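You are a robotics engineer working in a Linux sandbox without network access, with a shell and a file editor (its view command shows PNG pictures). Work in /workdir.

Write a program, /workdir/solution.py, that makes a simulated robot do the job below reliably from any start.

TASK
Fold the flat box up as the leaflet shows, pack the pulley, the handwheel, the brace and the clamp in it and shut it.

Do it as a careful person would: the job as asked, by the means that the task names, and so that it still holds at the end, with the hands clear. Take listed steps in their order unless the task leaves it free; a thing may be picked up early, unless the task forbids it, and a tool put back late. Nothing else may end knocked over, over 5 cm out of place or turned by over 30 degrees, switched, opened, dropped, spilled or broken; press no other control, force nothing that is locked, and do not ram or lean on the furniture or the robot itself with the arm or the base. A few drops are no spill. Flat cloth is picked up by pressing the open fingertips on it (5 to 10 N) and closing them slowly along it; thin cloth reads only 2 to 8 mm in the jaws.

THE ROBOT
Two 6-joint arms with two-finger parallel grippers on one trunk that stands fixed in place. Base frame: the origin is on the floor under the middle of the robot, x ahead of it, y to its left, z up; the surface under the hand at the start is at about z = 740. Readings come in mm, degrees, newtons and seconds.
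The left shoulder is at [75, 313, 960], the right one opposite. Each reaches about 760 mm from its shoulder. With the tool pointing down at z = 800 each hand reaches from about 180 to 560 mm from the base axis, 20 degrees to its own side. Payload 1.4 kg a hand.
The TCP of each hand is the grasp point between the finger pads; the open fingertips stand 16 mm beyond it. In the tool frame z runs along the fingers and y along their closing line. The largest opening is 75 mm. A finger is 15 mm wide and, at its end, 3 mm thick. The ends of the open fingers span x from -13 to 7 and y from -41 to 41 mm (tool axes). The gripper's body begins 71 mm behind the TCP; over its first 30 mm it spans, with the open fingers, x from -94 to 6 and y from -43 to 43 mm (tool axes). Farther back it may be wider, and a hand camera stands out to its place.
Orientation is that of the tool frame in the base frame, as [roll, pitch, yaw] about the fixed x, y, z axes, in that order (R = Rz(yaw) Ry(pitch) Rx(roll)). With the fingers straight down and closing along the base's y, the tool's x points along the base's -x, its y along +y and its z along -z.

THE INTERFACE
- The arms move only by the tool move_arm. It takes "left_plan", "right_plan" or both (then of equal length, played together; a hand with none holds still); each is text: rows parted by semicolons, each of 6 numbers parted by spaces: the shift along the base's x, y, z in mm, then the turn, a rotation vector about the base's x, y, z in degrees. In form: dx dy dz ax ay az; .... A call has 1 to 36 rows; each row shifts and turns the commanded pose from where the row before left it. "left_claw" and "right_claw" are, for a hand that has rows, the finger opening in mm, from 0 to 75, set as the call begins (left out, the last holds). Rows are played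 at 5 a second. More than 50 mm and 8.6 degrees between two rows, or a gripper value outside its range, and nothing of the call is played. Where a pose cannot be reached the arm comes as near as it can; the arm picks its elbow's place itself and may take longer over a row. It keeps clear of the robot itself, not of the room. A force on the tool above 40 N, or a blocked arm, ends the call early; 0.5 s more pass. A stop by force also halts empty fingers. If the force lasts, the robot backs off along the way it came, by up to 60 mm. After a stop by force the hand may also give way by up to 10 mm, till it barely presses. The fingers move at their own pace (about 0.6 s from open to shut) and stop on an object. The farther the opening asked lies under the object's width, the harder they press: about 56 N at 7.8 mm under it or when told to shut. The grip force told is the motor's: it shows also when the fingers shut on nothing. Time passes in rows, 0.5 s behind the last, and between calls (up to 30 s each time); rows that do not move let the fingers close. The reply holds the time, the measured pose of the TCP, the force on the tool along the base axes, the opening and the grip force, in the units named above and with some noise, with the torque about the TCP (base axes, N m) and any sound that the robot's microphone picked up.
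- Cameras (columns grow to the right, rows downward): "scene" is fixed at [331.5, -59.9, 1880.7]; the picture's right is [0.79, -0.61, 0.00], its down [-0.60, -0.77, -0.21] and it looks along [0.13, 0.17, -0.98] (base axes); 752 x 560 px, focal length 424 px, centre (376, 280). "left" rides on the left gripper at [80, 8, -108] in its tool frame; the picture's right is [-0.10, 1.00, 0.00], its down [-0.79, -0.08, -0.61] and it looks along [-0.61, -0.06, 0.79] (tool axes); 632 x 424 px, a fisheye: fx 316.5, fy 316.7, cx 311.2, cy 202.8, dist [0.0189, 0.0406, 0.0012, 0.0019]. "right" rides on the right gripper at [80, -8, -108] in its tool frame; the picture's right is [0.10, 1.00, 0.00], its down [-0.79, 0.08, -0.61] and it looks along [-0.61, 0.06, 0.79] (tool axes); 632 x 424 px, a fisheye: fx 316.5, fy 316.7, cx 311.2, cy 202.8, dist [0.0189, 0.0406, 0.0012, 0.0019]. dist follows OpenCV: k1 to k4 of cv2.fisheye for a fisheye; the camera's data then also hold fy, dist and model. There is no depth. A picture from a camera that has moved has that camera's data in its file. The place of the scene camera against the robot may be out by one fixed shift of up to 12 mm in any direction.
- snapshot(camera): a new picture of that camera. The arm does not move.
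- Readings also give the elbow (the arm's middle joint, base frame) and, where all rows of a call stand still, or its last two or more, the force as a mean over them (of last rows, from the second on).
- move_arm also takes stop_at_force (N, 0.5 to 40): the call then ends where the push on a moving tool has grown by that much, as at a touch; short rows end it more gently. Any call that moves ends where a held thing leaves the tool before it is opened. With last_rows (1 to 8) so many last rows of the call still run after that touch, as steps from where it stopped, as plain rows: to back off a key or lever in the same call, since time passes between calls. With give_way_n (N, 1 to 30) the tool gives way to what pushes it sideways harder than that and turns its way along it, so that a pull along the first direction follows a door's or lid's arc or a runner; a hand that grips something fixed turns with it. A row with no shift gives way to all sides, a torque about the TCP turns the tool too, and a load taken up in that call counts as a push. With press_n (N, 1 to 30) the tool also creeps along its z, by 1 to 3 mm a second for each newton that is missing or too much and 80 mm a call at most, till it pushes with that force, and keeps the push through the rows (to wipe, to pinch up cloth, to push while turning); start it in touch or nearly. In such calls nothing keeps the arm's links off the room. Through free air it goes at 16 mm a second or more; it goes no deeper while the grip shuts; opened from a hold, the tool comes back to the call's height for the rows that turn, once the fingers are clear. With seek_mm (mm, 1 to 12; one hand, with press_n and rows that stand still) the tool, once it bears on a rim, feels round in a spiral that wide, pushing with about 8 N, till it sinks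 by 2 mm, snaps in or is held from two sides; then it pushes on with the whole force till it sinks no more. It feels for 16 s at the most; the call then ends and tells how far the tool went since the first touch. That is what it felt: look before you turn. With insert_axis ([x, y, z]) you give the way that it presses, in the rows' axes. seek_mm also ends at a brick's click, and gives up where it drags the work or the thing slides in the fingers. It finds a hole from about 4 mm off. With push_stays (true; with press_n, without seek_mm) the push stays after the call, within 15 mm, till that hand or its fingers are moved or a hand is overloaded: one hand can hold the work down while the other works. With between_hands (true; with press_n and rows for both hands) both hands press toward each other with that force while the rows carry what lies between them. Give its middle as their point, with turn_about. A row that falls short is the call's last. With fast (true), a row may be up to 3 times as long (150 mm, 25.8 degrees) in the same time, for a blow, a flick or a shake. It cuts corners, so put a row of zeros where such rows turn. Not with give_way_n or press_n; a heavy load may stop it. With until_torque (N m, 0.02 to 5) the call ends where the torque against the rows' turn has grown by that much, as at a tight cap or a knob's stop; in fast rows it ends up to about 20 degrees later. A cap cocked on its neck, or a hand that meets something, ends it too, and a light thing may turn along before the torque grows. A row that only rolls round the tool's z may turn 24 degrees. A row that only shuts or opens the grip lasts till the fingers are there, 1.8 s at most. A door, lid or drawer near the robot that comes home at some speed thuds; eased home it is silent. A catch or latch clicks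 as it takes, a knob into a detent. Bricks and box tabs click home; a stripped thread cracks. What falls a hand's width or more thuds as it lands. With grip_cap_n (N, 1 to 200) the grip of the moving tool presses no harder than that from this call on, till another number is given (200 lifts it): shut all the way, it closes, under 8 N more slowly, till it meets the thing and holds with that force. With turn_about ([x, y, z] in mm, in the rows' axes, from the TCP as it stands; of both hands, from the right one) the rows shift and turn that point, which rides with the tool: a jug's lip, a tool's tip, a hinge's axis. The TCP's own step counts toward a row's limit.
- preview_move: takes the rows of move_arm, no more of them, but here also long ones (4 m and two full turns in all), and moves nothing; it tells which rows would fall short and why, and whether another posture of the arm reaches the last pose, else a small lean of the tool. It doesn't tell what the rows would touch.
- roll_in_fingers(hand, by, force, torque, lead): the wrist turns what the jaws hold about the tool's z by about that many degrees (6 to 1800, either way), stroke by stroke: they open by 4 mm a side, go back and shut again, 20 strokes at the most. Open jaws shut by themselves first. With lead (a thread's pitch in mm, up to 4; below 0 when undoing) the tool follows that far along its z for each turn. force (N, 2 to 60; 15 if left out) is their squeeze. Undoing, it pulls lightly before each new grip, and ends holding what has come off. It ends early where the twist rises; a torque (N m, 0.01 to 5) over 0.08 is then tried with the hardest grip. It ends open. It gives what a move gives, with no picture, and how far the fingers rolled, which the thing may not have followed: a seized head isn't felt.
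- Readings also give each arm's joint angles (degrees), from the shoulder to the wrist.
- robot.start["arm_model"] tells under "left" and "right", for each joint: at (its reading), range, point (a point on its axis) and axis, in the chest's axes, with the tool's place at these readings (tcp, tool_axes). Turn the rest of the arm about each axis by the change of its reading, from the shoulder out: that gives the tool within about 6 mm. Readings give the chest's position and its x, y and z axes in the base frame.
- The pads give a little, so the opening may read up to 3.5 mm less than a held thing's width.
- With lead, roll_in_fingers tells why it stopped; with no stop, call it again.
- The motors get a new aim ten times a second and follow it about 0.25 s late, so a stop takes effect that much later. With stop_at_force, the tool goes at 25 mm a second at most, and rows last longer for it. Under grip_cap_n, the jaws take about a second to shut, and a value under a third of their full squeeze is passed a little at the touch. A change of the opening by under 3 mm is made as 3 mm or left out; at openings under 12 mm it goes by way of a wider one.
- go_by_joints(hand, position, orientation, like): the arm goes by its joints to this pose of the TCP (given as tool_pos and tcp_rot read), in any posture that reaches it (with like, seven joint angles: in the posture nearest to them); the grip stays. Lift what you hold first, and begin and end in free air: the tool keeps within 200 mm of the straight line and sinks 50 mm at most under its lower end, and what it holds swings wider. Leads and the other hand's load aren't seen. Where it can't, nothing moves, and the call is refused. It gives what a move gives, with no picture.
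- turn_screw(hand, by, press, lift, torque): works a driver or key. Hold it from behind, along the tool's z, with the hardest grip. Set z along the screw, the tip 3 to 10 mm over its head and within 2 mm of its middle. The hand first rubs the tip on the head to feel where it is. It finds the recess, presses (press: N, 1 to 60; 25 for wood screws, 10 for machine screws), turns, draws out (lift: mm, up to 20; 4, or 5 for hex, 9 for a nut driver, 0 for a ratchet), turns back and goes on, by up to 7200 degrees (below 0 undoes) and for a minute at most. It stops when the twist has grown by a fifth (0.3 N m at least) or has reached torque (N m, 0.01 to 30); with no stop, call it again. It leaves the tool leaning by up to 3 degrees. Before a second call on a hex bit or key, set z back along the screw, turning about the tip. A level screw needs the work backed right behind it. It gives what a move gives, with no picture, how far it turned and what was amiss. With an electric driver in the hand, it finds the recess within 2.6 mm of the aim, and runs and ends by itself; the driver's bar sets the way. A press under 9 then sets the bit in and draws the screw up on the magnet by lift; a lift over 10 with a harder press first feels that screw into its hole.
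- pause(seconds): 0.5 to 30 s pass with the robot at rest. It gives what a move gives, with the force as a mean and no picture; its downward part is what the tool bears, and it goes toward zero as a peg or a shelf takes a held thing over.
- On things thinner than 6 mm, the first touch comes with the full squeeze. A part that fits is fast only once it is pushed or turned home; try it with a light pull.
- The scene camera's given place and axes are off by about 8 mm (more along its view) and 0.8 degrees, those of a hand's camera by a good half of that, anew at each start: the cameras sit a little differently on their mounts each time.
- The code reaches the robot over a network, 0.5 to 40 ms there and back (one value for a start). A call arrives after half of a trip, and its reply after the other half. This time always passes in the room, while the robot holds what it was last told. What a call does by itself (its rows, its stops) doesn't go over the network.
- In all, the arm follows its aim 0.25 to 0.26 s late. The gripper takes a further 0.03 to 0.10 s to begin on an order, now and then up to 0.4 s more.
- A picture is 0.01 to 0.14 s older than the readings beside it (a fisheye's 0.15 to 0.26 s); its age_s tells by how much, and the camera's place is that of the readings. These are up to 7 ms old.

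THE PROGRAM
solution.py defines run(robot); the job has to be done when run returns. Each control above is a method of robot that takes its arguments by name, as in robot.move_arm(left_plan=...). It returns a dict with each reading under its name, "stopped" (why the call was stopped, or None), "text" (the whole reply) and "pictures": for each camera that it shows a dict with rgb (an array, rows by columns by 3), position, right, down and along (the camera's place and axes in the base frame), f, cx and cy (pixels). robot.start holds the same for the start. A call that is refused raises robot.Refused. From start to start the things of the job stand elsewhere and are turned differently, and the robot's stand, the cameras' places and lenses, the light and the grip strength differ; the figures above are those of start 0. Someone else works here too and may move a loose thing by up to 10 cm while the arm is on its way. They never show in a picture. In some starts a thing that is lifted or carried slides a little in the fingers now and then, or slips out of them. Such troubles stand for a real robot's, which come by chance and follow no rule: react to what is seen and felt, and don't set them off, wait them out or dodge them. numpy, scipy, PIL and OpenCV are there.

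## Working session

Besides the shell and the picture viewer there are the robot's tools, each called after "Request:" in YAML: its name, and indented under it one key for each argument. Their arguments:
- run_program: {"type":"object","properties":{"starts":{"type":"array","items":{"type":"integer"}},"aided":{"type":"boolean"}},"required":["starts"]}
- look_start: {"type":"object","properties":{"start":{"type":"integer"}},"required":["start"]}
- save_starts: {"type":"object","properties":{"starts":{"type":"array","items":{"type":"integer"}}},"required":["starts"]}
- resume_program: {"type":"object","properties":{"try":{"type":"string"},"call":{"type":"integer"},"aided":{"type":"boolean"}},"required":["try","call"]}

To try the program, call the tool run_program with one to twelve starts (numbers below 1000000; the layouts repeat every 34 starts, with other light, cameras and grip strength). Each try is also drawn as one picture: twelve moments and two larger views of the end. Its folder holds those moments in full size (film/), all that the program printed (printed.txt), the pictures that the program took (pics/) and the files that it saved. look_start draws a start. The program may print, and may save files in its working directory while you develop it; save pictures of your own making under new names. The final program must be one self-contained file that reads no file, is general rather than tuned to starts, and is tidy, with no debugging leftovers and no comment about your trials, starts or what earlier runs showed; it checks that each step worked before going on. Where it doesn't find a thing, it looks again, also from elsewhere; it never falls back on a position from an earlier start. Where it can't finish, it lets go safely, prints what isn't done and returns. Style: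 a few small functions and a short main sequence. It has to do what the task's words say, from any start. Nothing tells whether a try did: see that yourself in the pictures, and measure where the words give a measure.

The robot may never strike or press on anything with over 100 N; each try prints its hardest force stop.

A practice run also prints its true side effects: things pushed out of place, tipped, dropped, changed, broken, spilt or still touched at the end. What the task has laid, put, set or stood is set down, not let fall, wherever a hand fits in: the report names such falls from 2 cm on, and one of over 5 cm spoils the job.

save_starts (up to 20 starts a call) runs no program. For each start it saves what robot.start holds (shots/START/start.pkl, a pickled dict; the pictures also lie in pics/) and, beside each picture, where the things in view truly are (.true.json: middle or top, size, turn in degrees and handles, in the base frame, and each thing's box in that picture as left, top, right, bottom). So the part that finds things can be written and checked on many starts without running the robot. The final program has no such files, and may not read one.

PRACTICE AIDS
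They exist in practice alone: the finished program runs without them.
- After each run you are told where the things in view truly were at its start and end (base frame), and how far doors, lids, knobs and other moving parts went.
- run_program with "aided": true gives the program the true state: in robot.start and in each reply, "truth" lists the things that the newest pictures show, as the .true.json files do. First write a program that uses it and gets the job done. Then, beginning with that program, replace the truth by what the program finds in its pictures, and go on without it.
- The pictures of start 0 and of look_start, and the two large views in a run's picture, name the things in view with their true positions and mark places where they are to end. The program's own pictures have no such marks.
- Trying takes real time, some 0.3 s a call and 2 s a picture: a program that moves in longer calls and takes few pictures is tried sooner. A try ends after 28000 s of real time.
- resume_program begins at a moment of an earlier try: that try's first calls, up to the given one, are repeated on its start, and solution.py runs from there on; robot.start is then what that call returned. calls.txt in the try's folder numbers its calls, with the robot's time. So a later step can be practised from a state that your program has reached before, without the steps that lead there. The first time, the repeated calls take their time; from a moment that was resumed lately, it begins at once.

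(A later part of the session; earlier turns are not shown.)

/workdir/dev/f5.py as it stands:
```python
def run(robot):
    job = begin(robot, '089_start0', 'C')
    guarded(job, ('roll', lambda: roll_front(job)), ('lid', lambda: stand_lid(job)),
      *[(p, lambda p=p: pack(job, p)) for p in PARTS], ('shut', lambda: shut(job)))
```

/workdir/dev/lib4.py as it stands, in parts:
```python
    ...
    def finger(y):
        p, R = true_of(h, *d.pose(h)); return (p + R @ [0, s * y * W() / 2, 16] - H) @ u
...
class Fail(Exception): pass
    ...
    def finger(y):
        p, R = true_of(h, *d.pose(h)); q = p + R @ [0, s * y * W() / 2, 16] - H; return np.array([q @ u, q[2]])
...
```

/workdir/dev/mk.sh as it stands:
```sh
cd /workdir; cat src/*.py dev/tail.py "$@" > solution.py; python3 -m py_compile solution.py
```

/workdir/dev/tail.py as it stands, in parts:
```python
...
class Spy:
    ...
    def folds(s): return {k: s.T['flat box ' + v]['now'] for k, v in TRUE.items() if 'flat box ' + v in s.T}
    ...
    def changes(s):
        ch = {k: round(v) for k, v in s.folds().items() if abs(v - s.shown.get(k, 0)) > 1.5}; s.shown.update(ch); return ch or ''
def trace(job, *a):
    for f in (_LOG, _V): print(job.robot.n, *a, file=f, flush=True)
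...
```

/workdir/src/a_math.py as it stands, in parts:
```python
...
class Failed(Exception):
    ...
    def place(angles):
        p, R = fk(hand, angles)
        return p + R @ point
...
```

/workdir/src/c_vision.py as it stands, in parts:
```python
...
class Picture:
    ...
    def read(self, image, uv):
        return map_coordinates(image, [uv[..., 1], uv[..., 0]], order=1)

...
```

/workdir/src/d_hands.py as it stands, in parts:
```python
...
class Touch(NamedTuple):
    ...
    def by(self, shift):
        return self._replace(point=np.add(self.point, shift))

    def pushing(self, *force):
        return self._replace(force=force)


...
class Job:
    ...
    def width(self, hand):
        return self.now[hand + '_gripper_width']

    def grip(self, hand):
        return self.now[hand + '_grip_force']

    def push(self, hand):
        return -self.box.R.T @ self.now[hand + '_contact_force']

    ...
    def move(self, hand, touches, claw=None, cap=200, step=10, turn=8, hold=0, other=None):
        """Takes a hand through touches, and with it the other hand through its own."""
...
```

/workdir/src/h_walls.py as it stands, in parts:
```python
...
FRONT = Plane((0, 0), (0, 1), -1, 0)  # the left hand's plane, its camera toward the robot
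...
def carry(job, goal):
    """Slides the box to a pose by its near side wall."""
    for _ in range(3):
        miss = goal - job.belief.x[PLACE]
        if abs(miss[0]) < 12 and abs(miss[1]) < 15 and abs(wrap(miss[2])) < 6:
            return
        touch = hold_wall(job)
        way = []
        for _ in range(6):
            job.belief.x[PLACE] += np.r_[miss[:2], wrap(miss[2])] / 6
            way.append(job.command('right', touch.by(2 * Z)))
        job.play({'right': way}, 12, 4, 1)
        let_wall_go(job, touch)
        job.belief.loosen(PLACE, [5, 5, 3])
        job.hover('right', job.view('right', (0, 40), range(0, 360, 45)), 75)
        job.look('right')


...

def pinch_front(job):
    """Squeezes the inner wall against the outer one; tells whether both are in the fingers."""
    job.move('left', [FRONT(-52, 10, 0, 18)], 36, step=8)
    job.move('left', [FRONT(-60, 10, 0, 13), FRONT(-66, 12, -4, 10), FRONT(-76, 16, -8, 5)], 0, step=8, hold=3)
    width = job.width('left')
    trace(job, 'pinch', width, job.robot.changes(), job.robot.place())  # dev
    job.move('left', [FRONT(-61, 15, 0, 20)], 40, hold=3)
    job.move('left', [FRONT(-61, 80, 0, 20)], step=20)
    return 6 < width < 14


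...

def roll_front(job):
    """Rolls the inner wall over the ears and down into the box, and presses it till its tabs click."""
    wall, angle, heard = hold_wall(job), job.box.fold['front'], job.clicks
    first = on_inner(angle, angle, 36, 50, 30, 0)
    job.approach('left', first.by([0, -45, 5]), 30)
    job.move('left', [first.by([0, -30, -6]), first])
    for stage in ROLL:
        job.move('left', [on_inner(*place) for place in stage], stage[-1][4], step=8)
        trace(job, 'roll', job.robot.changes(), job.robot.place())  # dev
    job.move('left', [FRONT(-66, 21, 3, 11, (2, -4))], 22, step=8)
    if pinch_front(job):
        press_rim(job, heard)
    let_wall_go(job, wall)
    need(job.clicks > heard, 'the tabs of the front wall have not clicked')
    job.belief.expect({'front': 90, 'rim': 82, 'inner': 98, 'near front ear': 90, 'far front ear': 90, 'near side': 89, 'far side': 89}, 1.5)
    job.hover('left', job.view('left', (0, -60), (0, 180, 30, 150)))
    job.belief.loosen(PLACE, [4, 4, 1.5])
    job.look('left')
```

```bash
cd /workdir; for r in 054 055 056 057 058; do echo "== $r"; grep -A14 "pinch\|press" runs/${r}_*/log.txt | cut -c1-190 | grep -v "^   box\|^--" | head -22; done; sed -n '/def run/,$p' runs/058_start5/solution.py | cut -c1-220 | tail -22
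```

```text
== 054
== 055
286 pinch l tip [  1 -63  36] F [  0   0 -27] w 0.0 g 45   {'wall top': 85.2, 'inner wall': 34.3, 'right front ear': 98.5, 'left front ear': 90.6}
{'wall top': 84.6, 'inner wall': 36.0, 'front wall': 90.3, 'right back ear': 81.0, 'right side': 91.6, 'right front ear': 98.3, 'left front ear': 90.6, 'left side': 89.0, 'left back ear': 80
289 open l tip [  3 -57  24] F [-5 -3 -4] w 39.6 g 0   {'inner wall': 62.7, 'wall top': 96.3, 'front wall': 88.7, 'right front ear': 89.5, 'left front ear': 89.5}
290 up l tip [  3 -81  85] F [-2  2  1] w 40.0 g 0   {'inner wall': 30.6, 'right side': 88.0, 'wall top': 53.6, 'front wall': 51.4, 'right front ear': 85.7, 'left front ear': 84.4, 'left sid
291 home l tip [ 200 -586  182] F [ 3  2 -1] w 40.0 g 0   
292  up  r tip [96 44 93] F [0 0 3] w 40.0 g 0   {'right side': 65.7}
293 home r tip [144 415 176] F [-2  1  1] w 40.0 g 0   {'lid flap': 64.5, 'left lid wing': 67.1}
{'lid flap': 64.5, 'left lid wing': 67.1, 'right back ear': 81.0}
== 056
286 pinch l tip [ -1 -77  22] F [ -2   6 -10] w 16.6 g 53   {'wall top': 90.2, 'inner wall': 71.6}
{'wall top': 90.2, 'inner wall': 71.7, 'front wall': 88.7, 'right back ear': 81.0, 'right side': 89.1, 'left front ear': 89.5, 'right front ear': 89.5, 'left side': 89.5}
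289 open l tip [  0 -76  21] F [ 0  0 -1] w 39.6 g 1   {'inner wall': 57.6, 'wall top': 84.9}
290 up l tip [  2 -80  88] F [ 4 -3  1] w 39.6 g 0   {'inner wall': 35.4, 'wall top': 50.3, 'front wall': 51.1, 'right front ear': 86.4, 'left front ear': 84.3, 'left side': 86.3}
291 home l tip [ 200 -587  182] F [ 2  2 -1] w 39.6 g 0   
292  up  r tip [95 46 93] F [0 0 4] w 40.0 g 0   {'right side': 65.7, 'right front ear': 85.3}
293 home r tip [143 415 176] F [-2  1  1] w 40.0 g 0   {'lid flap': 64.5, 'left lid wing': 67.1}
{'lid flap': 64.5, 'left lid wing': 67.1, 'right back ear': 81.0, 'left back ear': 80.4}
== 057
288 pinch l tip [ -1 -79  17] F [ 3  3 -2] w 9.4 g 58   {'inner wall': 111.0, 'front wall': 90.5, 'wall top': 69.0}
angles: [22.5, 21.4, 0.0, 134.9, 12.4, 62.6, -64.6]
right_elbow: [167.0, -256.1, 1206.0]
left joints allow a turn about the tool's z of: [0.0, -80.0]
chest position: [-0.4, 0.1, 960.2]
chest axes: [[1.0, 0.0, 0.0003], [0.0, 1.0, -0.0001], [-0.0003, 0.0001, 1.0]]
stops so far: 10, the hardest at 59 N
{'inner wall': 111.0, 'front wall': 90.5, 'wall top': 69.0, 'right back ear': 81.0, 'right side': 89.4, 'right front ear': 90.0, 'left front ear': 90.0, 'left side': 89.0}
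291 open l tip [  1 -75  13] F [-2  0  1] w 40.3 g 1   {'inner wall': 80.0, 'front wall': 86.6, 'wall top': 66.7, 'right front ear': 89.3}
292 up l tip [  1 -81  86] F [-3  1  2] w 40.3 g 0   {'inner wall': 57.7, 'wall top': 51.1, 'front wall': 51.6, 'right front ear': 86.2, 'left front ear': 84.4, 'left side': 86.3}
293 home l tip [ 194 -585  181] F [-1  0  1] w 40.3 g 0   
294  up  r tip [100  50   7] F [-1 -1 -2] w 40.0 g 0   {'right side': 70.6, 'inner wall': 54.7, 'front wall': 50.1, 'wall top': 48.2}
295  r tip [103  51  94] F [-2 -2  1] w 40.0 g 0   {'right back ear': 79.6}
296 home r tip [146 416 176] F [ 1 -1 -1] w 40.0 g 0   {'lid flap': 64.5, 'left lid wing': 67.1}
== 058
292 pinch l tip [  0 -81   9] F [-1  2 -2] w 8.6 g 58   {'wall top': 81.4}
{'front wall': 89.6, 'inner wall': 99.2, 'wall top': 81.4, 'right back ear': 81.0, 'right side': 88.8, 'right front ear': 89.6, 'left front ear': 89.6, 'left side': 89.0}
294 open l tip [  1 -81  12] F [ 4 -2  1] w 39.6 g 0   {'inner wall': 98.3}
295 up l tip [  0 -81  87] F [ 1 -1  0] w 39.6 g 0   
296 home l tip [ 205 -584  182] F [ 2  2 -1] w 39.6 g 0   {'left back ear': 80.4}
297  up  r tip [101  51   7] F [ 0 -1 -3] w 40.0 g 0   
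298  r tip [104  52  95] F [ 0 -1  2] w 40.0 g 0   
299 home r tip [142 417 176] F [-2  1  0] w 40.0 g 0   {'lid flap': 64.5, 'left lid wing': 67.1}
{'lid flap': 64.5, 'left lid wing': 67.1, 'right back ear': 81.0, 'left back ear': 80.4}
def run(robot):
    d = Dev(robot); d.resume('057_start5', 288); d.B = B = Box(d); B = look(d); h = 'left'
    def P(y, z, lean, w=0, fy=0, fz=0, x=0):
        R = rot(B.R[:, 0], lean) @ flip(tool(B.yaw), h); s = np.sign(R[:, 1] @ B.R[:, 1])
        return at(h, B(x, y, z), R, B.R @ [0, fy, fz], y=s * w / 2)
    mv(d, h, [P(-76, 17, -3, 10)], 0, grip_cap_n=14, hold=3, tag='ease')
    mv(d, h, [P(-76, 14, 0, 10, 0, -8), P(-76, 10, 2, 10, 0, -14)], step=3, hold=2, tag='down'); say([l for l in d.last['text'].split('\n') if 'heard' in l or 'ound' in l])
    mv(d, h, [P(-76, 10, 0, 10, 0, 0)], 0, grip_cap_n=200, hold=3, tag='pinch')
    d.snap('left'); say(angles(d))
    mv(d, h, [P(-61, 16, 0, 40)], 40, hold=3, tag='open')
    mv(d, h, [P(-61, 90, 0, 40)], tag='up'); home(d, h); mv(d, 'right', [d.cmd['right']], 40, hold=2, tag=' up '); d.by('right', 90 * Z); home(d, 'right'); look(d); say(angles(d))
    d.save()
```

```bash
cd /workdir; python3 - <<'E'
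s=open('src/h_walls.py').read()
old=s[s.index("def pinch_front"):s.index("def roll_front")]
new='''def seat_tabs(job, heard):
    """Squeezes the inner wall against the outer one, and strokes it down with less and less squeeze till its tabs click."""
    def fine(what):  # dev
        F = job.robot.folds(); trace(job, what, job.width('left'), job.grip('left'), job.clicks, [F[k] for k in ('front', 'rim', 'inner')], round(sum(F[k] for k in ('front', 'rim', 'inner')), 1))  # dev
    job.move('left', [FRONT(-52, 10, 0, 18)], 36, step=8)
    job.move('left', [FRONT(-60, 10, 0, 13), FRONT(-66, 12, -4, 10), FRONT(-76, 17, -8, 5)], 0, step=8, hold=3)
    fine('pinch')  # dev
    if 6 < job.width('left') < 14:
        job.move('left', [FRONT(-76, 22, 0, 5)], 0, cap=14, hold=3)
        fine('ease')  # dev
        for squeeze, z in ((14, 18), (10, 15), (7, 12), (4, 9)):
            if job.clicks == heard:
                job.move('left', [FRONT(-76, z, 0, 5, (0, -squeeze))], 0, cap=squeeze, step=2, hold=3)
                fine('stroke')  # dev
    job.move('left', [FRONT(-61, 12, 0, 20)], 40, hold=3)
    fine('open')  # dev


def press_rim(job):
    """Presses on the top of the double wall with the back of a finger."""
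    touch = FRONT(-38, 36, 48)
    job.move('left', [touch.by(45 * Z)], 0)
    job.move('left', [touch, touch.pushing(0, 0, -20)], step=8, hold=2)
    trace(job, 'rim', job.push('left'), job.clicks, job.robot.changes(), job.robot.place())  # dev
    job.move('left', [touch, touch.by(45 * Z)])


'''
s=s.replace(old,new)
s=s.replace('''    if pinch_front(job):
        press_rim(job, heard)
''','''    for _ in range(3):
        seat_tabs(job, heard)
        if job.clicks > heard:
            break
    job.move('left', [FRONT(-61, 80, 0, 20)], step=20)
    press_rim(job)
''')
open('src/h_walls.py','w').write(s)
E
sh dev/mk.sh dev/f5.py
```

```text
(no output)
```

Request:
resume_program:
  try: "089_start0"
  call: 323
  aided: true

```text
start 0: the program ran to its end; ended at 1149 s after 128 calls; force stops 1, the hardest at 42 N; side effects: flatbox back is still touched; flatbox lid is still touched; flatbox flap is still touched; picture: runs/091_start0/film.png
truly, at the start (base frame, mm): flat box middle [519.0, -166.0, 741.0], turned 138.0 degrees; pulley middle [596.0, 177.0, 753.0], turned 166.0 degrees; flat box inside top [518.0, -167.0, 743.0], turned 138.0 degrees; handwheel middle [520.0, 195.0, 753.0], turned 176.0 degrees; brace middle [578.0, 101.0, 753.0], turned 158.0 degrees; clamp middle [502.0, 119.0, 753.0], turned -169.0 degrees; flat box right back ear middle [357.0, -164.0, 741.0], turned to 0.0 degrees (shut 90.0, open 0.0); flat box right side middle [430.0, -84.0, 741.0], turned to 0.0 degrees (shut 90.0, open 0.0); flat box right lid wing middle [293.0, -250.0, 741.0], turned to 0.0 degrees (shut 90.0, open 0.0); flat box back wall middle [446.0, -246.0, 741.0], turned to -0.0 degrees (shut 90.0, open 0.0); flat box lid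 middle [377.0, -322.0, 741.0], turned to 0.0 degrees (shut 90.0, open 0.0); flat box right front ear middle [504.0, -3.0, 741.0], turned to -0.0 degrees (shut 90.0, open 0.0); flat box lid flap middle [310.0, -395.0, 741.0], turned to 0.0 degrees (shut 90.0, open 0.0); flat box front wall middle [592.0, -86.0, 741.0], turned to -0.0 degrees (shut 90.0, open 0.0); flat box left back ear middle [535.0, -327.0, 741.0], turned to 0.0 degrees (shut 90.0, open 0.0); flat box wall top middle [611.0, -66.0, 741.0], turned to 0.0 degrees (shut 90.0, open 0.0)
truly, at the end (base frame, mm): flat box middle [363.0, -64.0, 741.0], turned -180.0 degrees; brace middle [321.0, -31.0, 752.0], turned 91.0 degrees; clamp middle [407.0, -38.0, 752.0], turned 90.0 degrees; flat box lid flap middle [363.0, 8.0, 808.0], turned to 94.6 degrees (shut 90.0, open 0.0); flat box back wall middle [364.0, -149.0, 766.0], turned to 89.0 degrees (shut 90.0, open 0.0); flat box wall top middle [363.0, 17.0, 789.0], turned to 93.9 degrees (shut 90.0, open 0.0); flat box lid middle [363.0, -72.0, 808.0], turned to 77.3 degrees (shut 90.0, open 0.0); flat box front wall middle [363.0, 20.0, 766.0], turned to 89.4 degrees (shut 90.0, open 0.0); flat box right back ear middle [294.0, -143.0, 766.0], turned to 94.4 degrees (shut 90.0, open 0.0); flat box right front ear middle [295.0, 16.0, 766.0], turned to 89.6 degrees (shut 90.0, open 0.0); flat box right lid wing middle [271.0, -65.0, 791.0], turned to 89.6 degrees (shut 90.0, open 0.0); flat box left side middle [460.0, -63.0, 766.0], turned to 89.7 degrees (shut 90.0, open 0.0); flat box right side middle [267.0, -65.0, 766.0], turned to 89.7 degrees (shut 90.0, open 0.0); order tray middle [549.0, 148.0, 745.0], turned 166.0 degrees; towel middle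 [737.0, -229.0, 767.0], its own corners [[677.0, -228.0, 741.0], [739.0, -298.0, 759.0], [674.0, -250.0, 790.0], [743.0, -105.0, 741.0]], 22% lying open
truly, parts that move: flat box right back ear turns from 90 (shut) to 0 (open) degrees: 0 at the start, 0 to 109.9 on the way, 94.4 at the end; flat box right side turns from 90 (shut) to 0 (open) degrees: 0 at the start, 0 to 90.7 on the way, 89.7 at the end; flat box right lid wing turns from 90 (shut) to 0 (open) degrees: 0 at the start, 0 to 89.8 on the way, 89.6 at the end; flat box back wall turns from 90 (shut) to 0 (open) degrees: -0 at the start, -0.1 to 91.3 on the way, 89 at the end; flat box lid turns from 90 (shut) to 0 (open) degrees: 0 at the start, -0.5 to 79.5 on the way, 77.3 at the end; flat box right front ear turns from 90 (shut) to 0 (open) degrees: -0 at the start, -0 to 94.3 on the way, 89.6 at the end; flat box lid flap turns from 90 (shut) to 0 (open) degrees: 0 at the start, 0 to 94.6 on the way, 94.6 at the end; flat box front wall turns from 90 (shut) to 0 (open) degrees: -0 at the start, -0 to 90.6 on the way, 89.4 at the end
```

```bash
cd /workdir; sed -n '/seat_tabs/,$p' runs/091_start0/moves.txt | grep -v "let_wall\| pack l\|find_part l" | cut -c1-190
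```

```text
339 seat_tabs l [ -4 -69  11] F [ 5 -4  0] w 36.5 g 2   {'inner': 48}
340 seat_tabs l [ -3 -82  17] F [ 4  2 -2] w 9.2 g 56   {'front': 90, 'rim': 69, 'inner': 111, 'back': 2, 'far side': 88}
340 pinch 9.2 56.2 0 [90.5, 69.3, 110.8] 270.6
341 seat_tabs l [ -3 -84  19] F [ 0 -1  2] w 9.0 g 15   
341 ease 9.0 15.2 0 [90.0, 69.4, 110.6] 270.0
342 seat_tabs l [ -4 -82   9] F [-2  2 -6] w 9.0 g 15   {'rim': 72, 'inner': 108, 'back': 0}
342 stroke 9.0 15.2 0 [89.9, 71.7, 108.4] 270.0
343 seat_tabs l [ -4 -82  10] F [ 3 -2 -6] w 9.0 g 12   
343 stroke 9.0 11.5 0 [89.9, 71.9, 108.2] 270.0
344 seat_tabs l [ -4 -82   9] F [ 0  0 -6] w 9.2 g 6   
344 stroke 9.2 6.5 0 [89.8, 73.2, 106.9] 269.9
345 seat_tabs l [ -4 -82   9] F [ 0  0 -6] w 9.2 g 6   {'rim': 74}
345 stroke 9.2 6.4 0 [89.8, 73.6, 106.6] 270.0
346 seat_tabs l [ -2 -83  11] F [-1  0  2] w 40.2 g 0   {'inner': 104}
346 open 40.2 0.1 0 [89.6, 74.8, 104.1] 268.5
347 seat_tabs l [ -3 -71  12] F [-3  3  0] w 36.2 g 0   
348 seat_tabs l [ -7 -79  18] F [-1  7  0] w 9.0 g 56   {'rim': 78, 'back': 3}
348 pinch 9.0 55.8 0 [90.5, 77.6, 102.8] 270.9
349 seat_tabs l [ -4 -83  19] F [ 2 -4  4] w 9.0 g 18   {'rim': 75}
349 ease 9.0 17.8 0 [89.8, 75.1, 105.2] 270.1
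350 seat_tabs l [ -5 -83  10] F [-2  0 -4] w 9.0 g 17   {'rim': 77, 'back': 0}
350 stroke 9.0 16.9 0 [89.7, 77.2, 103.2] 270.1
351 seat_tabs l [ -4 -82   9] F [-2  2 -6] w 9.0 g 12   
351 stroke 9.0 11.7 0 [89.7, 77.4, 103.0] 270.1
352 seat_tabs l [ -4 -82   9] F [-2  1 -6] w 9.2 g 6   
352 stroke 9.2 6.2 0 [89.7, 77.4, 102.9] 270.0
353 seat_tabs l [ -4 -81   9] F [-1  1 -5] w 9.2 g 6   
353 stroke 9.2 6.4 0 [89.7, 77.5, 102.9] 270.1
354 seat_tabs l [ -3 -83  11] F [-2  1  0] w 40.2 g 0   {'inner': 102}
354 open 40.2 0.0 0 [89.6, 77.4, 101.5] 268.5
355 seat_tabs l [ -3 -72   8] F [ 6 -5  2] w 36.2 g 0   
356 seat_tabs l [ -6 -80  16] F [-2  6  0] w 8.8 g 56  ['heard: click, click'] {'rim': 80, 'back': 3}
356 pinch 8.8 56.1 2 [90.5, 79.5, 101.1] 271.1
357 seat_tabs l [ -5 -84  17] F [ 3 -5  4] w 9.2 g 17   
357 ease 9.2 17.3 2 [89.6, 79.4, 101.0] 270.0
358 seat_tabs l [ -3 -83  12] F [-3  2 -2] w 40.0 g 0   {'inner': 100}
358 open 40.0 0.1 2 [89.5, 79.0, 100.0] 268.5
359 roll_front l [ -4 -84  78] F [-1  1  2] w 40.2 g 0   
360 press_rim l [ -4 -39  81] F [ 0  0 -1] w 0.0 g 41   
361 press_rim l [ -1 -42  28] F [ -1  -3 -20] w 0.0 g 40   {'rim': 90, 'inner': 90, 'back': 0}
361 rim [ -1.1  -3.1 -19.6] 2  [ 366.6  -77.  -178.3]
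362 press_rim l [ -3 -40  80] F [ 2 -1  3] w 0.0 g 41   
366 roll_front l [ 86 -62 131] F [-2  2 -1] w 0.0 g 42   
367 look left 0.96/0.5 [372.1 -80.3 180.7] err [ 6.5 -2.3 -0.4] {'rim': (82, 90), 'inner': (98, 89), 'near back ear': (92, 86)}
367 == roll t=973 [ 365.6  -78.  -178.9] {'front': 89, 'rim': 90, 'inner': 89, 'flap': 58, 'near side': 89, 'far side': 89, 'near wing': 90, 'far wing': 102, 'near front ear': 90, 'far front
367 choose lid_plane r [[0, 0], [0, 1], -1, 20] 15
368 pin_floor l [  3 -38  74] F [ 0  0 -2] w 0.0 g 41   
369 look left 0.79/0.5 [371.5 -81.4 180.5] err [ 5.9 -3.4 -0.6] {'rim': (82, 90), 'inner': (98, 89), 'near back ear': (92, 86)}
370 pin_floor l [2 0 2] F [  2   0 -22] w 0.0 g 41   
371 stand_lid r [  0 336  68] F [ 0  0 -1] w 32.0 g 0   
372 look right 0.82/0.5 [372.3 -80.5 180.7] err [ 6.6 -2.5 -0.5] {'rim': (82, 90), 'inner': (98, 89), 'near back ear': (92, 86)}
373 stand_lid r [ -1 301  18] F [ 2 -1  0] w 32.0 g 0   
374 stand_lid r [ -1 301  17] F [-1  1  0] w 2.0 g 56   {'flap': 56}
375 stand_lid r [ -1 136 213] F [-5 -2  1] w 2.0 g 56   {'back': 64, 'lid': 12}
375 lid up  [ 365.4  -80.  -178.9]
377 stand_lid r [ -1 241 154] F [ 4  0 -1] w 2.0 g 56   {'back': 39, 'lid': 3, 'flap': 58}
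378 stand_lid r [  0 227 224] F [ 0 -1  1] w 40.0 g 0   {'back': 28, 'near back ear': 88}
379 stand_lid l [  -1 -136   79] F [ 2 -1  1] w 0.0 g 41   {'lid': 0}
380 look_at_lid r [138 117 240] F [ 3  0 -2] w 75.0 g 0   
381 look right 0.98/0.5 [374.3 -76.5 181.1] err [ 8.1 -5.5 -0.2] {'rim': (82, 90), 'inner': (98, 89), 'near back ear': (92, 88)}
382 stand_lid r [133 424 186] F [ 0 -1  0] w 75.0 g 0   
382 == lid t=1016 [ 366.2  -71.  -178.7] {'front': 89, 'rim': 90, 'inner': 89, 'back': 28, 'flap': 58, 'near side': 89, 'far side': 89, 'near wing': 90, 'far wing': 102, 'near front ear': 90
384 pulley 0.86 pulley [605. 175.] 348 [596.0, 177.0, 753.0]
384 choose plan_grip l [[0, 0, 0], 0, 42, 20, 90] 10
386 pulley 0.88 pulley [609. 174.] 348 [596.0, 177.0, 753.0]
386 choose plan_grip l [[0, 0, 0], 0, 42, 20, 90] 6
391 laid 40.5 [-4.2  5.  -0.2] {'name': 'pulley', 'centre': [412.0, -97.0, 753.0], 'size': [42.0, 42.0, 18.0], 'yaw': 85.0, 'tilt': 0, 'foot_top_z': [744.0, 762.0]}
395 pulley 0.85 pulley [ 418. -104.] 348 [412.0, -97.0, 752.0]
395 == pulley t=1038 [ 366.2  -71.  -178.7] {'front': 89, 'rim': 90, 'inner': 89, 'back': 27, 'flap': 58, 'near side': 89, 'far side': 89, 'near wing': 90, 'far wing': 102, 'near front ear':
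397 handwheel 0.89 handwheel [526. 192.] 354 [520.0, 195.0, 753.0]
397 choose plan_grip l [[0, 0, 0], 0, 40, 10, 90] 26
399 handwheel 0.91 handwheel [530. 194.] 354 [520.0, 195.0, 753.0]
399 choose plan_grip l [[0, 0, 0], 0, 40, 10, 90] 26
404 laid 38.5 [-0.8  1.6 -0.9] {'name': 'handwheel', 'centre': [330.0, -102.0, 758.0], 'size': [44.0, 40.0, 18.0], 'yaw': 91.0, 'tilt': 1, 'foot_top_z': [748.0, 767.0]}
408 handwheel 0.87 handwheel [ 337. -106.] 333 [330.0, -102.0, 752.0]
408 == handwheel t=1061 [ 366.2  -71.  -178.7] {'front': 89, 'rim': 90, 'inner': 89, 'back': 27, 'flap': 58, 'near side': 89, 'far side': 89, 'near wing': 90, 'far wing': 102, 'near front ea
410 brace 0.87 brace [587.  97.] 156 [578.0, 101.0, 753.0]
410 choose plan_grip l [[-15, 0, 0], 180, 40, 30, 90] 35
412 brace 0.92 brace [591.  98.] 156 [578.0, 101.0, 753.0]
412 choose plan_grip l [[-15, 0, 0], 180, 40, 30, 90] 31
417 laid 39.0 [ 0.1 -0.3 -0.8] {'name': 'brace', 'centre': [324.0, -40.0, 753.0], 'size': [40.0, 40.0, 18.0], 'yaw': 92.0, 'tilt': 1, 'foot_top_z': [743.0, 762.0]}
421 brace 0.88 brace [330. -44.] 90 [324.0, -40.0, 752.0]
421 == brace t=1083 [ 366.2  -71.  -178.7] {'front': 89, 'rim': 90, 'inner': 89, 'back': 27, 'flap': 58, 'near side': 89, 'far side': 89, 'near wing': 90, 'far wing': 102, 'near front ear': 
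423 clamp 0.83 clamp [507. 116.] 192 [502.0, 119.0, 753.0]
423 choose plan_grip l [[0, 0, 0], 180, 26, 10, 90] 21
425 clamp 0.81 clamp [511. 117.] 192 [502.0, 119.0, 753.0]
425 choose plan_grip l [[0, 0, 0], 180, 26, 10, 90] 21
430 laid 24.8 [-3.6  4.5 -0.7] {'name': 'clamp', 'centre': [409.0, -45.0, 753.0], 'size': [46.0, 26.0, 18.0], 'yaw': 91.0, 'tilt': 0, 'foot_top_z': [744.0, 762.0]}
434 clamp 0.69 clamp [416. -52.] 270 [409.0, -45.0, 752.0]
434 == clamp t=1109 [ 366.2  -71.  -178.7] {'front': 89, 'rim': 90, 'inner': 89, 'back': 27, 'flap': 58, 'near side': 89, 'far side': 89, 'near wing': 90, 'far wing': 102, 'near front ear': 
434 choose lid_plane r [[0, 0], [0, 1], -1, 10] 14
435 pin_floor l [  5 -37  72] F [ 0  0 -1] w 0.0 g 43   
436 look left 0.88/0.5 [373.9 -74.6 181.1] err [ 7.7 -3.6 -0.2] {'rim': (82, 90), 'inner': (98, 89), 'near back ear': (92, 88)}
437 pin_floor l [4 0 2] F [ -2   4 -23] w 0.0 g 43   
438 lower_lid r [  1 345  50] F [-1  2 -1] w 75.0 g 0   
439 lower_lid r [-2 83 67] F [-1 -3 -3] w 75.0 g 0   {'back': 91, 'lid': 30, 'near back ear': 90}
439 upright  [ 366.6  -72.2 -178.4]
440 lower_lid r [-1 78 64] F [ -4 -22 -16] w 74.8 g 0   {'lid': 32, 'near back ear': 110, 'far back ear': 110}
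440 half  [ 366.6  -71.  -178.9]
441 lower_lid l [   1 -135   76] F [ 1 -1  1] w 0.0 g 43   {'lid': 41, 'near back ear': 100, 'far back ear': 100}
441 lower_lid r [ 0 73 57] F [ 0 -1 -7] w 75.0 g 0   {'lid': 41, 'near back ear': 100, 'far back ear': 100}
442 lower_lid r [ 0 63 44] F [ 1 -2 -2] w 75.0 g 0   {'lid': 67, 'flap': 47}
442 low  [ 365.  -63. -179.]
443 shut l [   2 -136  130] F [1 0 1] w 32.0 g 0   {'near back ear': 97, 'far back ear': 97}
444 look left 0.98/0.5 [371.6 -67.2 180.7] err [ 6.6 -4.2 -0.3] {'rim': (82, 90), 'inner': (98, 90), 'near back ear': (90, 97), 'far back ear': (90, 97)}
445 shut l [  2 -83  93] F [-2  2 -1] w 32.0 g 0   {'lid': 70, 'flap': 56, 'near back ear': 92, 'far back ear': 92}
445 take  [ 365.  -63. -179.]
446 shut l [  2 -71  87] F [-1  3 -1] w 32.0 g 1   {'lid': 73, 'flap': 73}
446 shut r [-2 60 43] F [ 0 -1 -2] w 75.0 g 0   {'lid': 73, 'flap': 73}
446 die  [ 365.  -61. -179.]
447 shut l [  1 -57  86] F [-3  4 -2] w 32.2 g 1   {'back': 86, 'lid': 80, 'flap': 84, 'near back ear': 89, 'far back ear': 89}
447 shut r [-1 59 44] F [ 2 -2  0] w 75.0 g 0   {'back': 86, 'lid': 80, 'flap': 84, 'near back ear': 89, 'far back ear': 89}
447 die  [ 365.  -65. -180.]
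448 shut l [  1 -55  85] F [-2 10 -6] w 32.2 g 1   
448 shut r [-1 59 44] F [ 1 -5 -2] w 75.0 g 0   
448 die  [ 365.  -66. -180.]
449 shut l [  5 -60  69] F [  2  20 -30] w 32.8 g 4   {'rim': 94, 'inner': 85, 'back': 91, 'lid': 75, 'flap': 92, 'near back ear': 92, 'far back ear': 92}
449 shut r [ 0 56 43] F [ -2 -22 -22] w 74.8 g 0   {'rim': 94, 'inner': 85, 'back': 91, 'lid': 75, 'flap': 92, 'near back ear': 92, 'far back ear': 92}
449 tuck  [ 365.  -66. -180.]
450 shut r [ 2 57 40] F [ -1 -24 -29] w 74.8 g 0   
451 shut l [  4 -61  76] F [ 0  3 -3] w 32.0 g 1 stopped in row 3 (right hand): the force on the tool passed its limit   {'back': 89, 'lid': 77, 'flap': 95, 'near back ear': 94, 'far back ea
451 shut r [ 1 55 45] F [-1 -5 -7] w 75.0 g 0 stopped in row 3 (right hand): the force on the tool passed its limit   {'back': 89, 'lid': 77, 'flap': 95, 'near back ear': 94, 'far back ear':
451 FAILED the left hand has met something
451 == failed t=1148 [ 363.  -64. -180.] {'front': 89, 'rim': 94, 'inner': 85, 'back': 89, 'lid': 77, 'flap': 95, 'near side': 89, 'far side': 89, 'near wing': 90, 'far wing': 102, 'near fro
```

```bash
cd /workdir; sed -n 214,225p dev/lib4.py | cut -c1-250; for r in 072 073; do echo == $r; grep -v "^{'front\|transit\|home" runs/${r}_*/log.txt | tail -19 | cut -c1-170; done
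```

```text
    mv(d, 'left', [Q(-135, 120, 40), Q(-100, 150, 30)], step=20, tag=' up ')
    mv(d, 'left', [Q(-50, 135, 28, 75), Q(-47, 99, 28, 75, 0, -1.5)], 75, step=10, tag='take')
    mv(d, h, [P(*o, 60, 80, 50), P(*o, 110, 70, 50), P(*o, 105, 38, 50)], step=14, tag='round'); B = look(d); say(folds(d))
    need(folds(d)['lid'] > 60, 'lid'); mv(d, h, [P(*o, 90, 38, 50, -1)], step=8, tag='rear')
    for y, z, lean, f in ((-40, 93, 8, 0), (-20, 84, 5, 1), (-8, 80, 5, 4), (4, 76, 5, 7)):
        d.path({'left': [Q(y, z, lean, 75, f, -2)], h: [P(*o, 88, 38, 50, -max(f, 1))]}, step=6, hold=1, tag='die')
    d.snap('scene'); B = look(d); say(folds(d))
    need(folds(d)['flap'] > 93, 'flap'); mv(d, 'left', [Q(2, 68, 3, 75, 7, -3), Q(0, 60, 2, 75, 6, -5)], step=4, hold=1, tag='tuck')
    d.path({'left': [Q(-25, 62, 0, 75, -1, -4)], h: [P(*o, 88, 38, 50, -1)]}, step=6, tag='out')
    mv(d, 'left', [Q(-30, 50, 0, 75, 0, -8), Q(-30, 47, 0, 75, 0, -12)], step=4, hold=1, tag='home!'); wait(d); look(d); say(folds(d))
    mv(d, 'left', [Q(-30, 52, 0, 75), Q(-30, 110, 0, 75)], step=8, tag='off'); mv(d, h, [P(*o, 120, 45, 50), P(*o, 140, 120, 40)], step=12, tag='off')
    home(d, 'left'); home(d, h); look(d); say(folds(d)); wait(d, 30); d.snap('scene'); say(folds(d))
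== 072
448 round r tip [ -2 108  37] F [-4 -1 -3] w 0.0 g 42   
   box [419.8 -84. ] 178.7 tilt 0
450 rear r tip [-1 91 38] F [ 2 -1  2] w 0.0 g 42   
451 die l tip [ -1 -80  84] F [-6  2  0] w 74.5 g 0   {'lid': 72.7}
451 die r tip [-1 90 38] F [ 1 -1 -2] w 0.0 g 42   
452 die l tip [ -2 -56  77] F [ 8 -3 -1] w 74.5 g 0   {'lid': 75.2, 'back wall': 89.4}
452 die r tip [-1 90 38] F [ 0  0 -1] w 0.0 g 42   
453 die l tip [ -2 -40  74] F [-8  7  0] w 74.5 g 0   {'lid flap': 75.1, 'lid': 74.0}
453 die r tip [ 0 88 39] F [-1 -2 -1] w 0.0 g 42   
454 die l tip [ -4 -22  71] F [-1  5 -1] w 74.5 g 2   {'lid flap': 112.7}
454 die r tip [ 1 86 40] F [-2 -3  0] w 0.0 g 43   
   box [420.6 -85. ] 178.4 tilt 0
457 tuck l tip [ -2 -25  61] F [  0   6 -11] w 74.9 g 3   {'lid': 79.4, 'back wall': 87.7}
458 out l tip [ -3 -45  62] F [ 3 -2 -7] w 74.9 g 4   {'lid': 76.1, 'back wall': 90.5}
458 out r tip [-1 89 38] F [-4  1 -2] w 0.0 g 42   
   box [421.4 -78.4] 178.3 tilt 0
462 off l tip [  4 -62 108] F [-5  4  0] w 74.5 g 0   {'lid flap': 62.2, 'lid': 67.2, 'back wall': 83.7}
463 off r tip [  0 149 118] F [ 0 -1  2] w 0.0 g 43   
   box [465.   12.2] -167.4 tilt 0
== 073
[419.9 -86.9 740. ] 178.69229995581193
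454 die l tip [ -3 -27  68] F [ 8 -4  1] w 74.5 g 2   {'back wall': 88.6, 'lid flap': 105.1, 'wall top': 80.9, 'lid': 76.2, 'inner wall': 98.2, 'right back ear': 89.5, 'f
454 die r tip [ 0 87 39] F [-2 -1 -1] w 0.0 g 42   
456 tuck l tip [ -2 -28  65] F [ 1  4 -4] w 74.5 g 2   {'lid flap': 103.3, 'lid': 78.2, 'right side': 88.7}
457 tuck l tip [  2 -30  59] F [ 7  1 -8] w 74.9 g 4   {'back wall': 86.8, 'lid flap': 100.0, 'lid': 85.5}
458 tuck l tip [  6 -30  57] F [  6   7 -16] w 75.2 g 4   {'lid': 86.6}
459 out l tip [ 11 -32  55] F [  2   5 -19] w 75.2 g 4   {'lid flap': 98.4, 'lid': 88.6}
459 out r tip [-1 91 36] F [1 0 0] w 0.0 g 42   
   box [410.8 -90. ] -178.7 tilt 5
463 off STOP l tip [  5 -35  55] F [  0   0 -11] w 75.2 g 4  ['left hand out of reach, approached as far as the arm can: row 5 (row 5: joint 4 at its end (1 is at the sho
464 off r tip [ -4 139 118] F [ 2 -1  2] w 0.0 g 42   
   box [397.8 -76.4] -177.9 tilt 7
```

```bash
cd /workdir; ls; wc -l src/*.py dev/*.py; cat src/a_math.py src/b_box.py
```

```text
__pycache__
dev
log.txt
pics
runs
shots
solution.py
src
start0
view
   105 src/a_math.py
    81 src/b_box.py
   260 src/c_vision.py
   221 src/d_hands.py
    61 src/e_table.py
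   148 src/f_survey.py
   144 src/g_crease.py
   171 src/h_walls.py
   132 src/i_lid.py
   125 src/j_pack.py
    43 dev/armfit.py
    35 dev/armfit2.py
    24 dev/bundle.py
    32 dev/common.py
    30 dev/e1.py
     5 dev/e10.py
    11 dev/e11.py
    19 dev/e12.py
    23 dev/e13.py
    45 dev/e14.py
    31 dev/e15.py
    20 dev/e2.py
     7 dev/e20.py
     2 dev/e21.py
    25 dev/e22.py
     8 dev/e23.py
    12 dev/e24.py
    15 dev/e25.py
    11 dev/e26.py
     5 dev/e27.py
     5 dev/e28.py
     7 dev/e29.py
    22 dev/e3.py
    12 dev/e30.py
     6 dev/e31.py
     4 dev/e32.py
     6 dev/e33.py
     5 dev/e34.py
     5 dev/e35.py
    14 dev/e36.py
     8 dev/e37.py
    31 dev/e4.py
    20 dev/e5.py
    18 dev/e6.py
     4 dev/e7.py
     7 dev/e8.py
    27 dev/e9.py
    32 dev/f1.py
     4 dev/f2.py
     4 dev/f3.py
     8 dev/f4.py
     4 dev/f5.py
     8 dev/fing.py
    60 dev/fit0.py
    13 dev/fr.py
    11 dev/grid.py
    21 dev/kin.py
    88 dev/lib0.py
    24 dev/lib1.py
    29 dev/lib2.py
    73 dev/lib3.py
   326 dev/lib4.py
    13 dev/m1.py
     9 dev/m2.py
    18 dev/montage.py
    18 dev/off.py
    45 dev/old_crease.py
    42 dev/old_crease3.py
    30 dev/old_sweep.py
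    37 dev/prim.py
     5 dev/t.py
    62 dev/tail.py
    12 dev/top.py
    21 dev/v1.py
    13 dev/v2.py
    16 dev/v3.py
  3098 total
"""Folds the flat box, packs the four parts and shuts it.

Box frame: origin at the middle of the box's floor on the table, +y toward the lid, z up.
Lengths are in mm, angles in degrees, forces in N.
"""
import re
from itertools import product
from typing import NamedTuple

import cv2
import numpy as np
from scipy.ndimage import map_coordinates
from scipy.spatial.transform import Rotation

X, Y, Z = np.eye(3)
TABLE = 740.0
SIDE = {'left': 1, 'right': -1}
OTHER = {'left': 'right', 'right': 'left'}
DOWN = np.diag([-1.0, 1.0, -1.0])


class Failed(Exception):
    """A step did not give what it should."""


def need(ok, what):
    if not ok:
        raise Failed(what)


# ---------------------------------------------------------------- geometry and arm model

def rot(axis, deg):
    x, y, z = axis
    K = np.array([[0, -z, y], [z, 0, -x], [-y, x, 0]]) / np.sqrt(x * x + y * y + z * z)
    a = np.radians(deg)
    return np.eye(3) + np.sin(a) * K + (1 - np.cos(a)) * K @ K


def turned(v):
    a = np.linalg.norm(v)
    return rot(v, a) if a > 1e-9 else np.eye(3)


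def rotvec(R):
    return np.degrees(Rotation.from_matrix(R).as_rotvec())


def wrap(deg):
    return (deg + 180) % 360 - 180


def upright(yaw):
    """The tool pointing down, its fingers closing along the direction yaw + 90."""
    return rot(Z, yaw) @ DOWN


WRIST_TO_TCP = np.array([44, 0, 166.3])
LOW = np.array([-148, -88, 16, -88, 2, -118])
HIGH = np.array([173, 118, 175, 88, 178, 118])
JOINT_STIFFNESS = np.array([333, 333, 333, 15, 15, 15.0])  # N m per radian


def fk(hand, q, err=np.zeros(8)):
    """TCP pose at joint angles q; err: shift and tilt of the arm's foot, errors of its lengths."""
    m = SIDE[hand]
    R = turned([err[3], err[4], 0]) @ rot(Z, -m * q[0])
    p = np.array([60, 300.0 * m, 919]) + err[:3] + R @ [20, 0, 41]
    R = R @ rot(Y, q[1])
    p = p + R @ [0, 0, 264 + err[5]]
    R = R @ rot(Y, q[2] - 90)
    p = p + R @ [245 + err[6], 0, 60]
    R = R @ rot(Y, q[3] - 90)
    p = p + R @ [0, 0, -74 - err[7]]
    R = R @ rot(X, m * (q[4] - 90)) @ rot(Z, m * q[5]) @ DOWN
    return p + R @ WRIST_TO_TCP, R


def ik(hand, p, R):
    """Joint angles for a TCP pose, and the margin to the nearest limit (below 0: out of reach)."""
    m = SIDE[hand]
    w = p - R @ WRIST_TO_TCP - [60, 300 * m, 960]
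    a = np.arctan2(w[1], w[0])
    L = rot(Z, -np.degrees(a)) @ R
    lean, tilt = np.arcsin(np.clip(L[1, 2], -1, 1)), np.arctan2(L[0, 2], -L[2, 2])
    r, z = np.hypot(w[0], w[1]) - 20 - 74 * np.sin(tilt), w[2] + 74 * np.cos(tilt)
    upper, fore, span = 264.0, np.hypot(245, 60), np.hypot(r, z)
    c = (span ** 2 - upper ** 2 - fore ** 2) / (2 * upper * fore)
    elbow = np.arccos(np.clip(c, -1, 1))
    q2 = np.arctan2(r, z) - np.arctan2(fore * np.sin(elbow), upper + fore * np.cos(elbow))
    q3 = elbow + np.arctan2(60, 245)
    B = (rot(Y, -np.degrees(tilt)) @ rot(X, np.degrees(lean)) @ DOWN).T @ L
    q = np.degrees([-m * a, q2, q3, np.pi - tilt - q2 - q3, np.pi / 2 + m * lean,
                    -m * np.arctan2(B[1, 0], B[0, 0])])
    return q, min(np.min(q - LOW), np.min(HIGH - q), upper + fore - span)


def jacobian(hand, q, point):
    """How a point of the tool moves with each joint, in m per radian."""
    def place(angles):
        p, R = fk(hand, angles)
        return p + R @ point
    here = place(q)
    return np.array([place(q + 0.01 * e) - here for e in np.eye(6)]).T / np.radians(10)


# ---------------------------------------------------------------- the box as hinged panels

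def mirrored(points):
    return [(-x, y) for x, y in points[::-1]]


def whole(half):
    return half + mirrored(half)


# name: parent, a point on the hinge, the way the panel lies from it, outline (all on the flat blank)
PANELS = {
    'floor': (None, None, None, whole([(96.5, -84), (96.5, 84)])),
    'front': ('floor', (0, -84), (0, -1), whole([(97.3, -132.5), (97.3, -84)])),
    'rim': ('front', (0, -132.5), (0, -1), whole([(94, -139), (94, -132.5)])),
    'inner': ('rim', (0, -139), (0, -1), whole([(37, -186), (38, -189), (68, -189), (69, -186), (91, -186), (94, -139)])),
    'back': ('floor', (0, 84), (0, 1), whole([(96.6, 84), (96.6, 132)])),
    'lid': ('back', (0, 132), (0, 1), whole([(93.5, 132), (93.5, 290)])),
    'flap': ('lid', (0, 290), (0, 1), whole([(87, 290), (75, 329.2)])),
}
for s, end, flip in ((1, 'near', list), (-1, 'far', mirrored)):
    PANELS.update({
        end + ' side': ('floor', (96.5 * s, 0), (s, 0), flip([(96.5, -81), (144.7, -81), (144.7, 81), (96.5, 81)])),
        end + ' front ear': (end + ' side', (120 * s, -81), (0, -1),
                             flip([(100.2, -81), (100.2, -139.8), (133.2, -139.9), (143, -120), (143, -81)])),
        end + ' back ear': (end + ' side', (120 * s, 81), (0, 1),
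                            flip([(100.2, 81), (142.8, 81), (142.7, 118), (133, 136.2), (100.2, 136.2)])),
        end + ' wing': ('lid', (93.5 * s, 200), (s, 0),
                        flip([(93.5, 139), (103, 141), (113, 148), (122, 163), (132, 184), (131.6, 270), (93.5, 284)])),
    })
FOLDS = list(PANELS)[1:]


def rim_samples(outline, gap=5.0):
    """Points along an outline, and the outline's direction at each."""
    points, ways = [], []
    for a, b in zip(np.array(outline, float), np.roll(outline, -1, 0)):
        length = np.linalg.norm(b - a)
        n = max(1, int(length / gap))
        points += [a + (b - a) * (k + 0.5) / n for k in range(n)]
        ways += [(b - a) / length] * n
    return np.c_[points, np.zeros(len(points))], np.c_[ways, np.zeros(len(ways))]


RIMS = {name: rim_samples(panel[3]) for name, panel in PANELS.items()}
OWNER = np.concatenate([[name] * len(RIMS[name][0]) for name in PANELS])


def carried_by(name):
    return [name] + [c for child, panel in PANELS.items() if panel[0] == name for c in carried_by(child)]


MOVES_WITH = {name: np.isin(OWNER, carried_by(name)) for name in FOLDS}


class Box:
    """The box's place and fold angles; called with a point of the box frame, it gives that in the base frame."""

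    def __init__(self, state):
        self.centre, self.yaw = np.array([state[0], state[1], TABLE]), state[2]
        self.R = rot(Z, self.yaw)
        self.fold = dict(zip(FOLDS, state[3:]))
        self.frames, self.hinges = {'floor': (self(0, 0, 1.5), self.R)}, {}
        for name in FOLDS:
            parent, point, way, _ = PANELS[name]
            origin, R = self.frames[parent]
            point, axis = np.array([*point, 0.0]), np.array([way[1], -way[0], 0.0])
            Q = rot(axis, self.fold[name])
            self.frames[name] = origin + R @ (point - Q @ point), R @ Q
            self.hinges[name] = origin + R @ point, R @ axis

    def __call__(self, x, y, z):
        return self.centre + self.R @ [x, y, z]

    def rims(self):
        """Points on all panels' rims, with the rim's direction and the panel's normal at each."""
        parts = [(origin + RIMS[name][0] @ R.T, RIMS[name][1] @ R.T, np.tile(R[:, 2], (len(RIMS[name][0]), 1)))
                 for name, (origin, R) in self.frames.items()]
        return [np.concatenate(part) for part in zip(*parts)]
```

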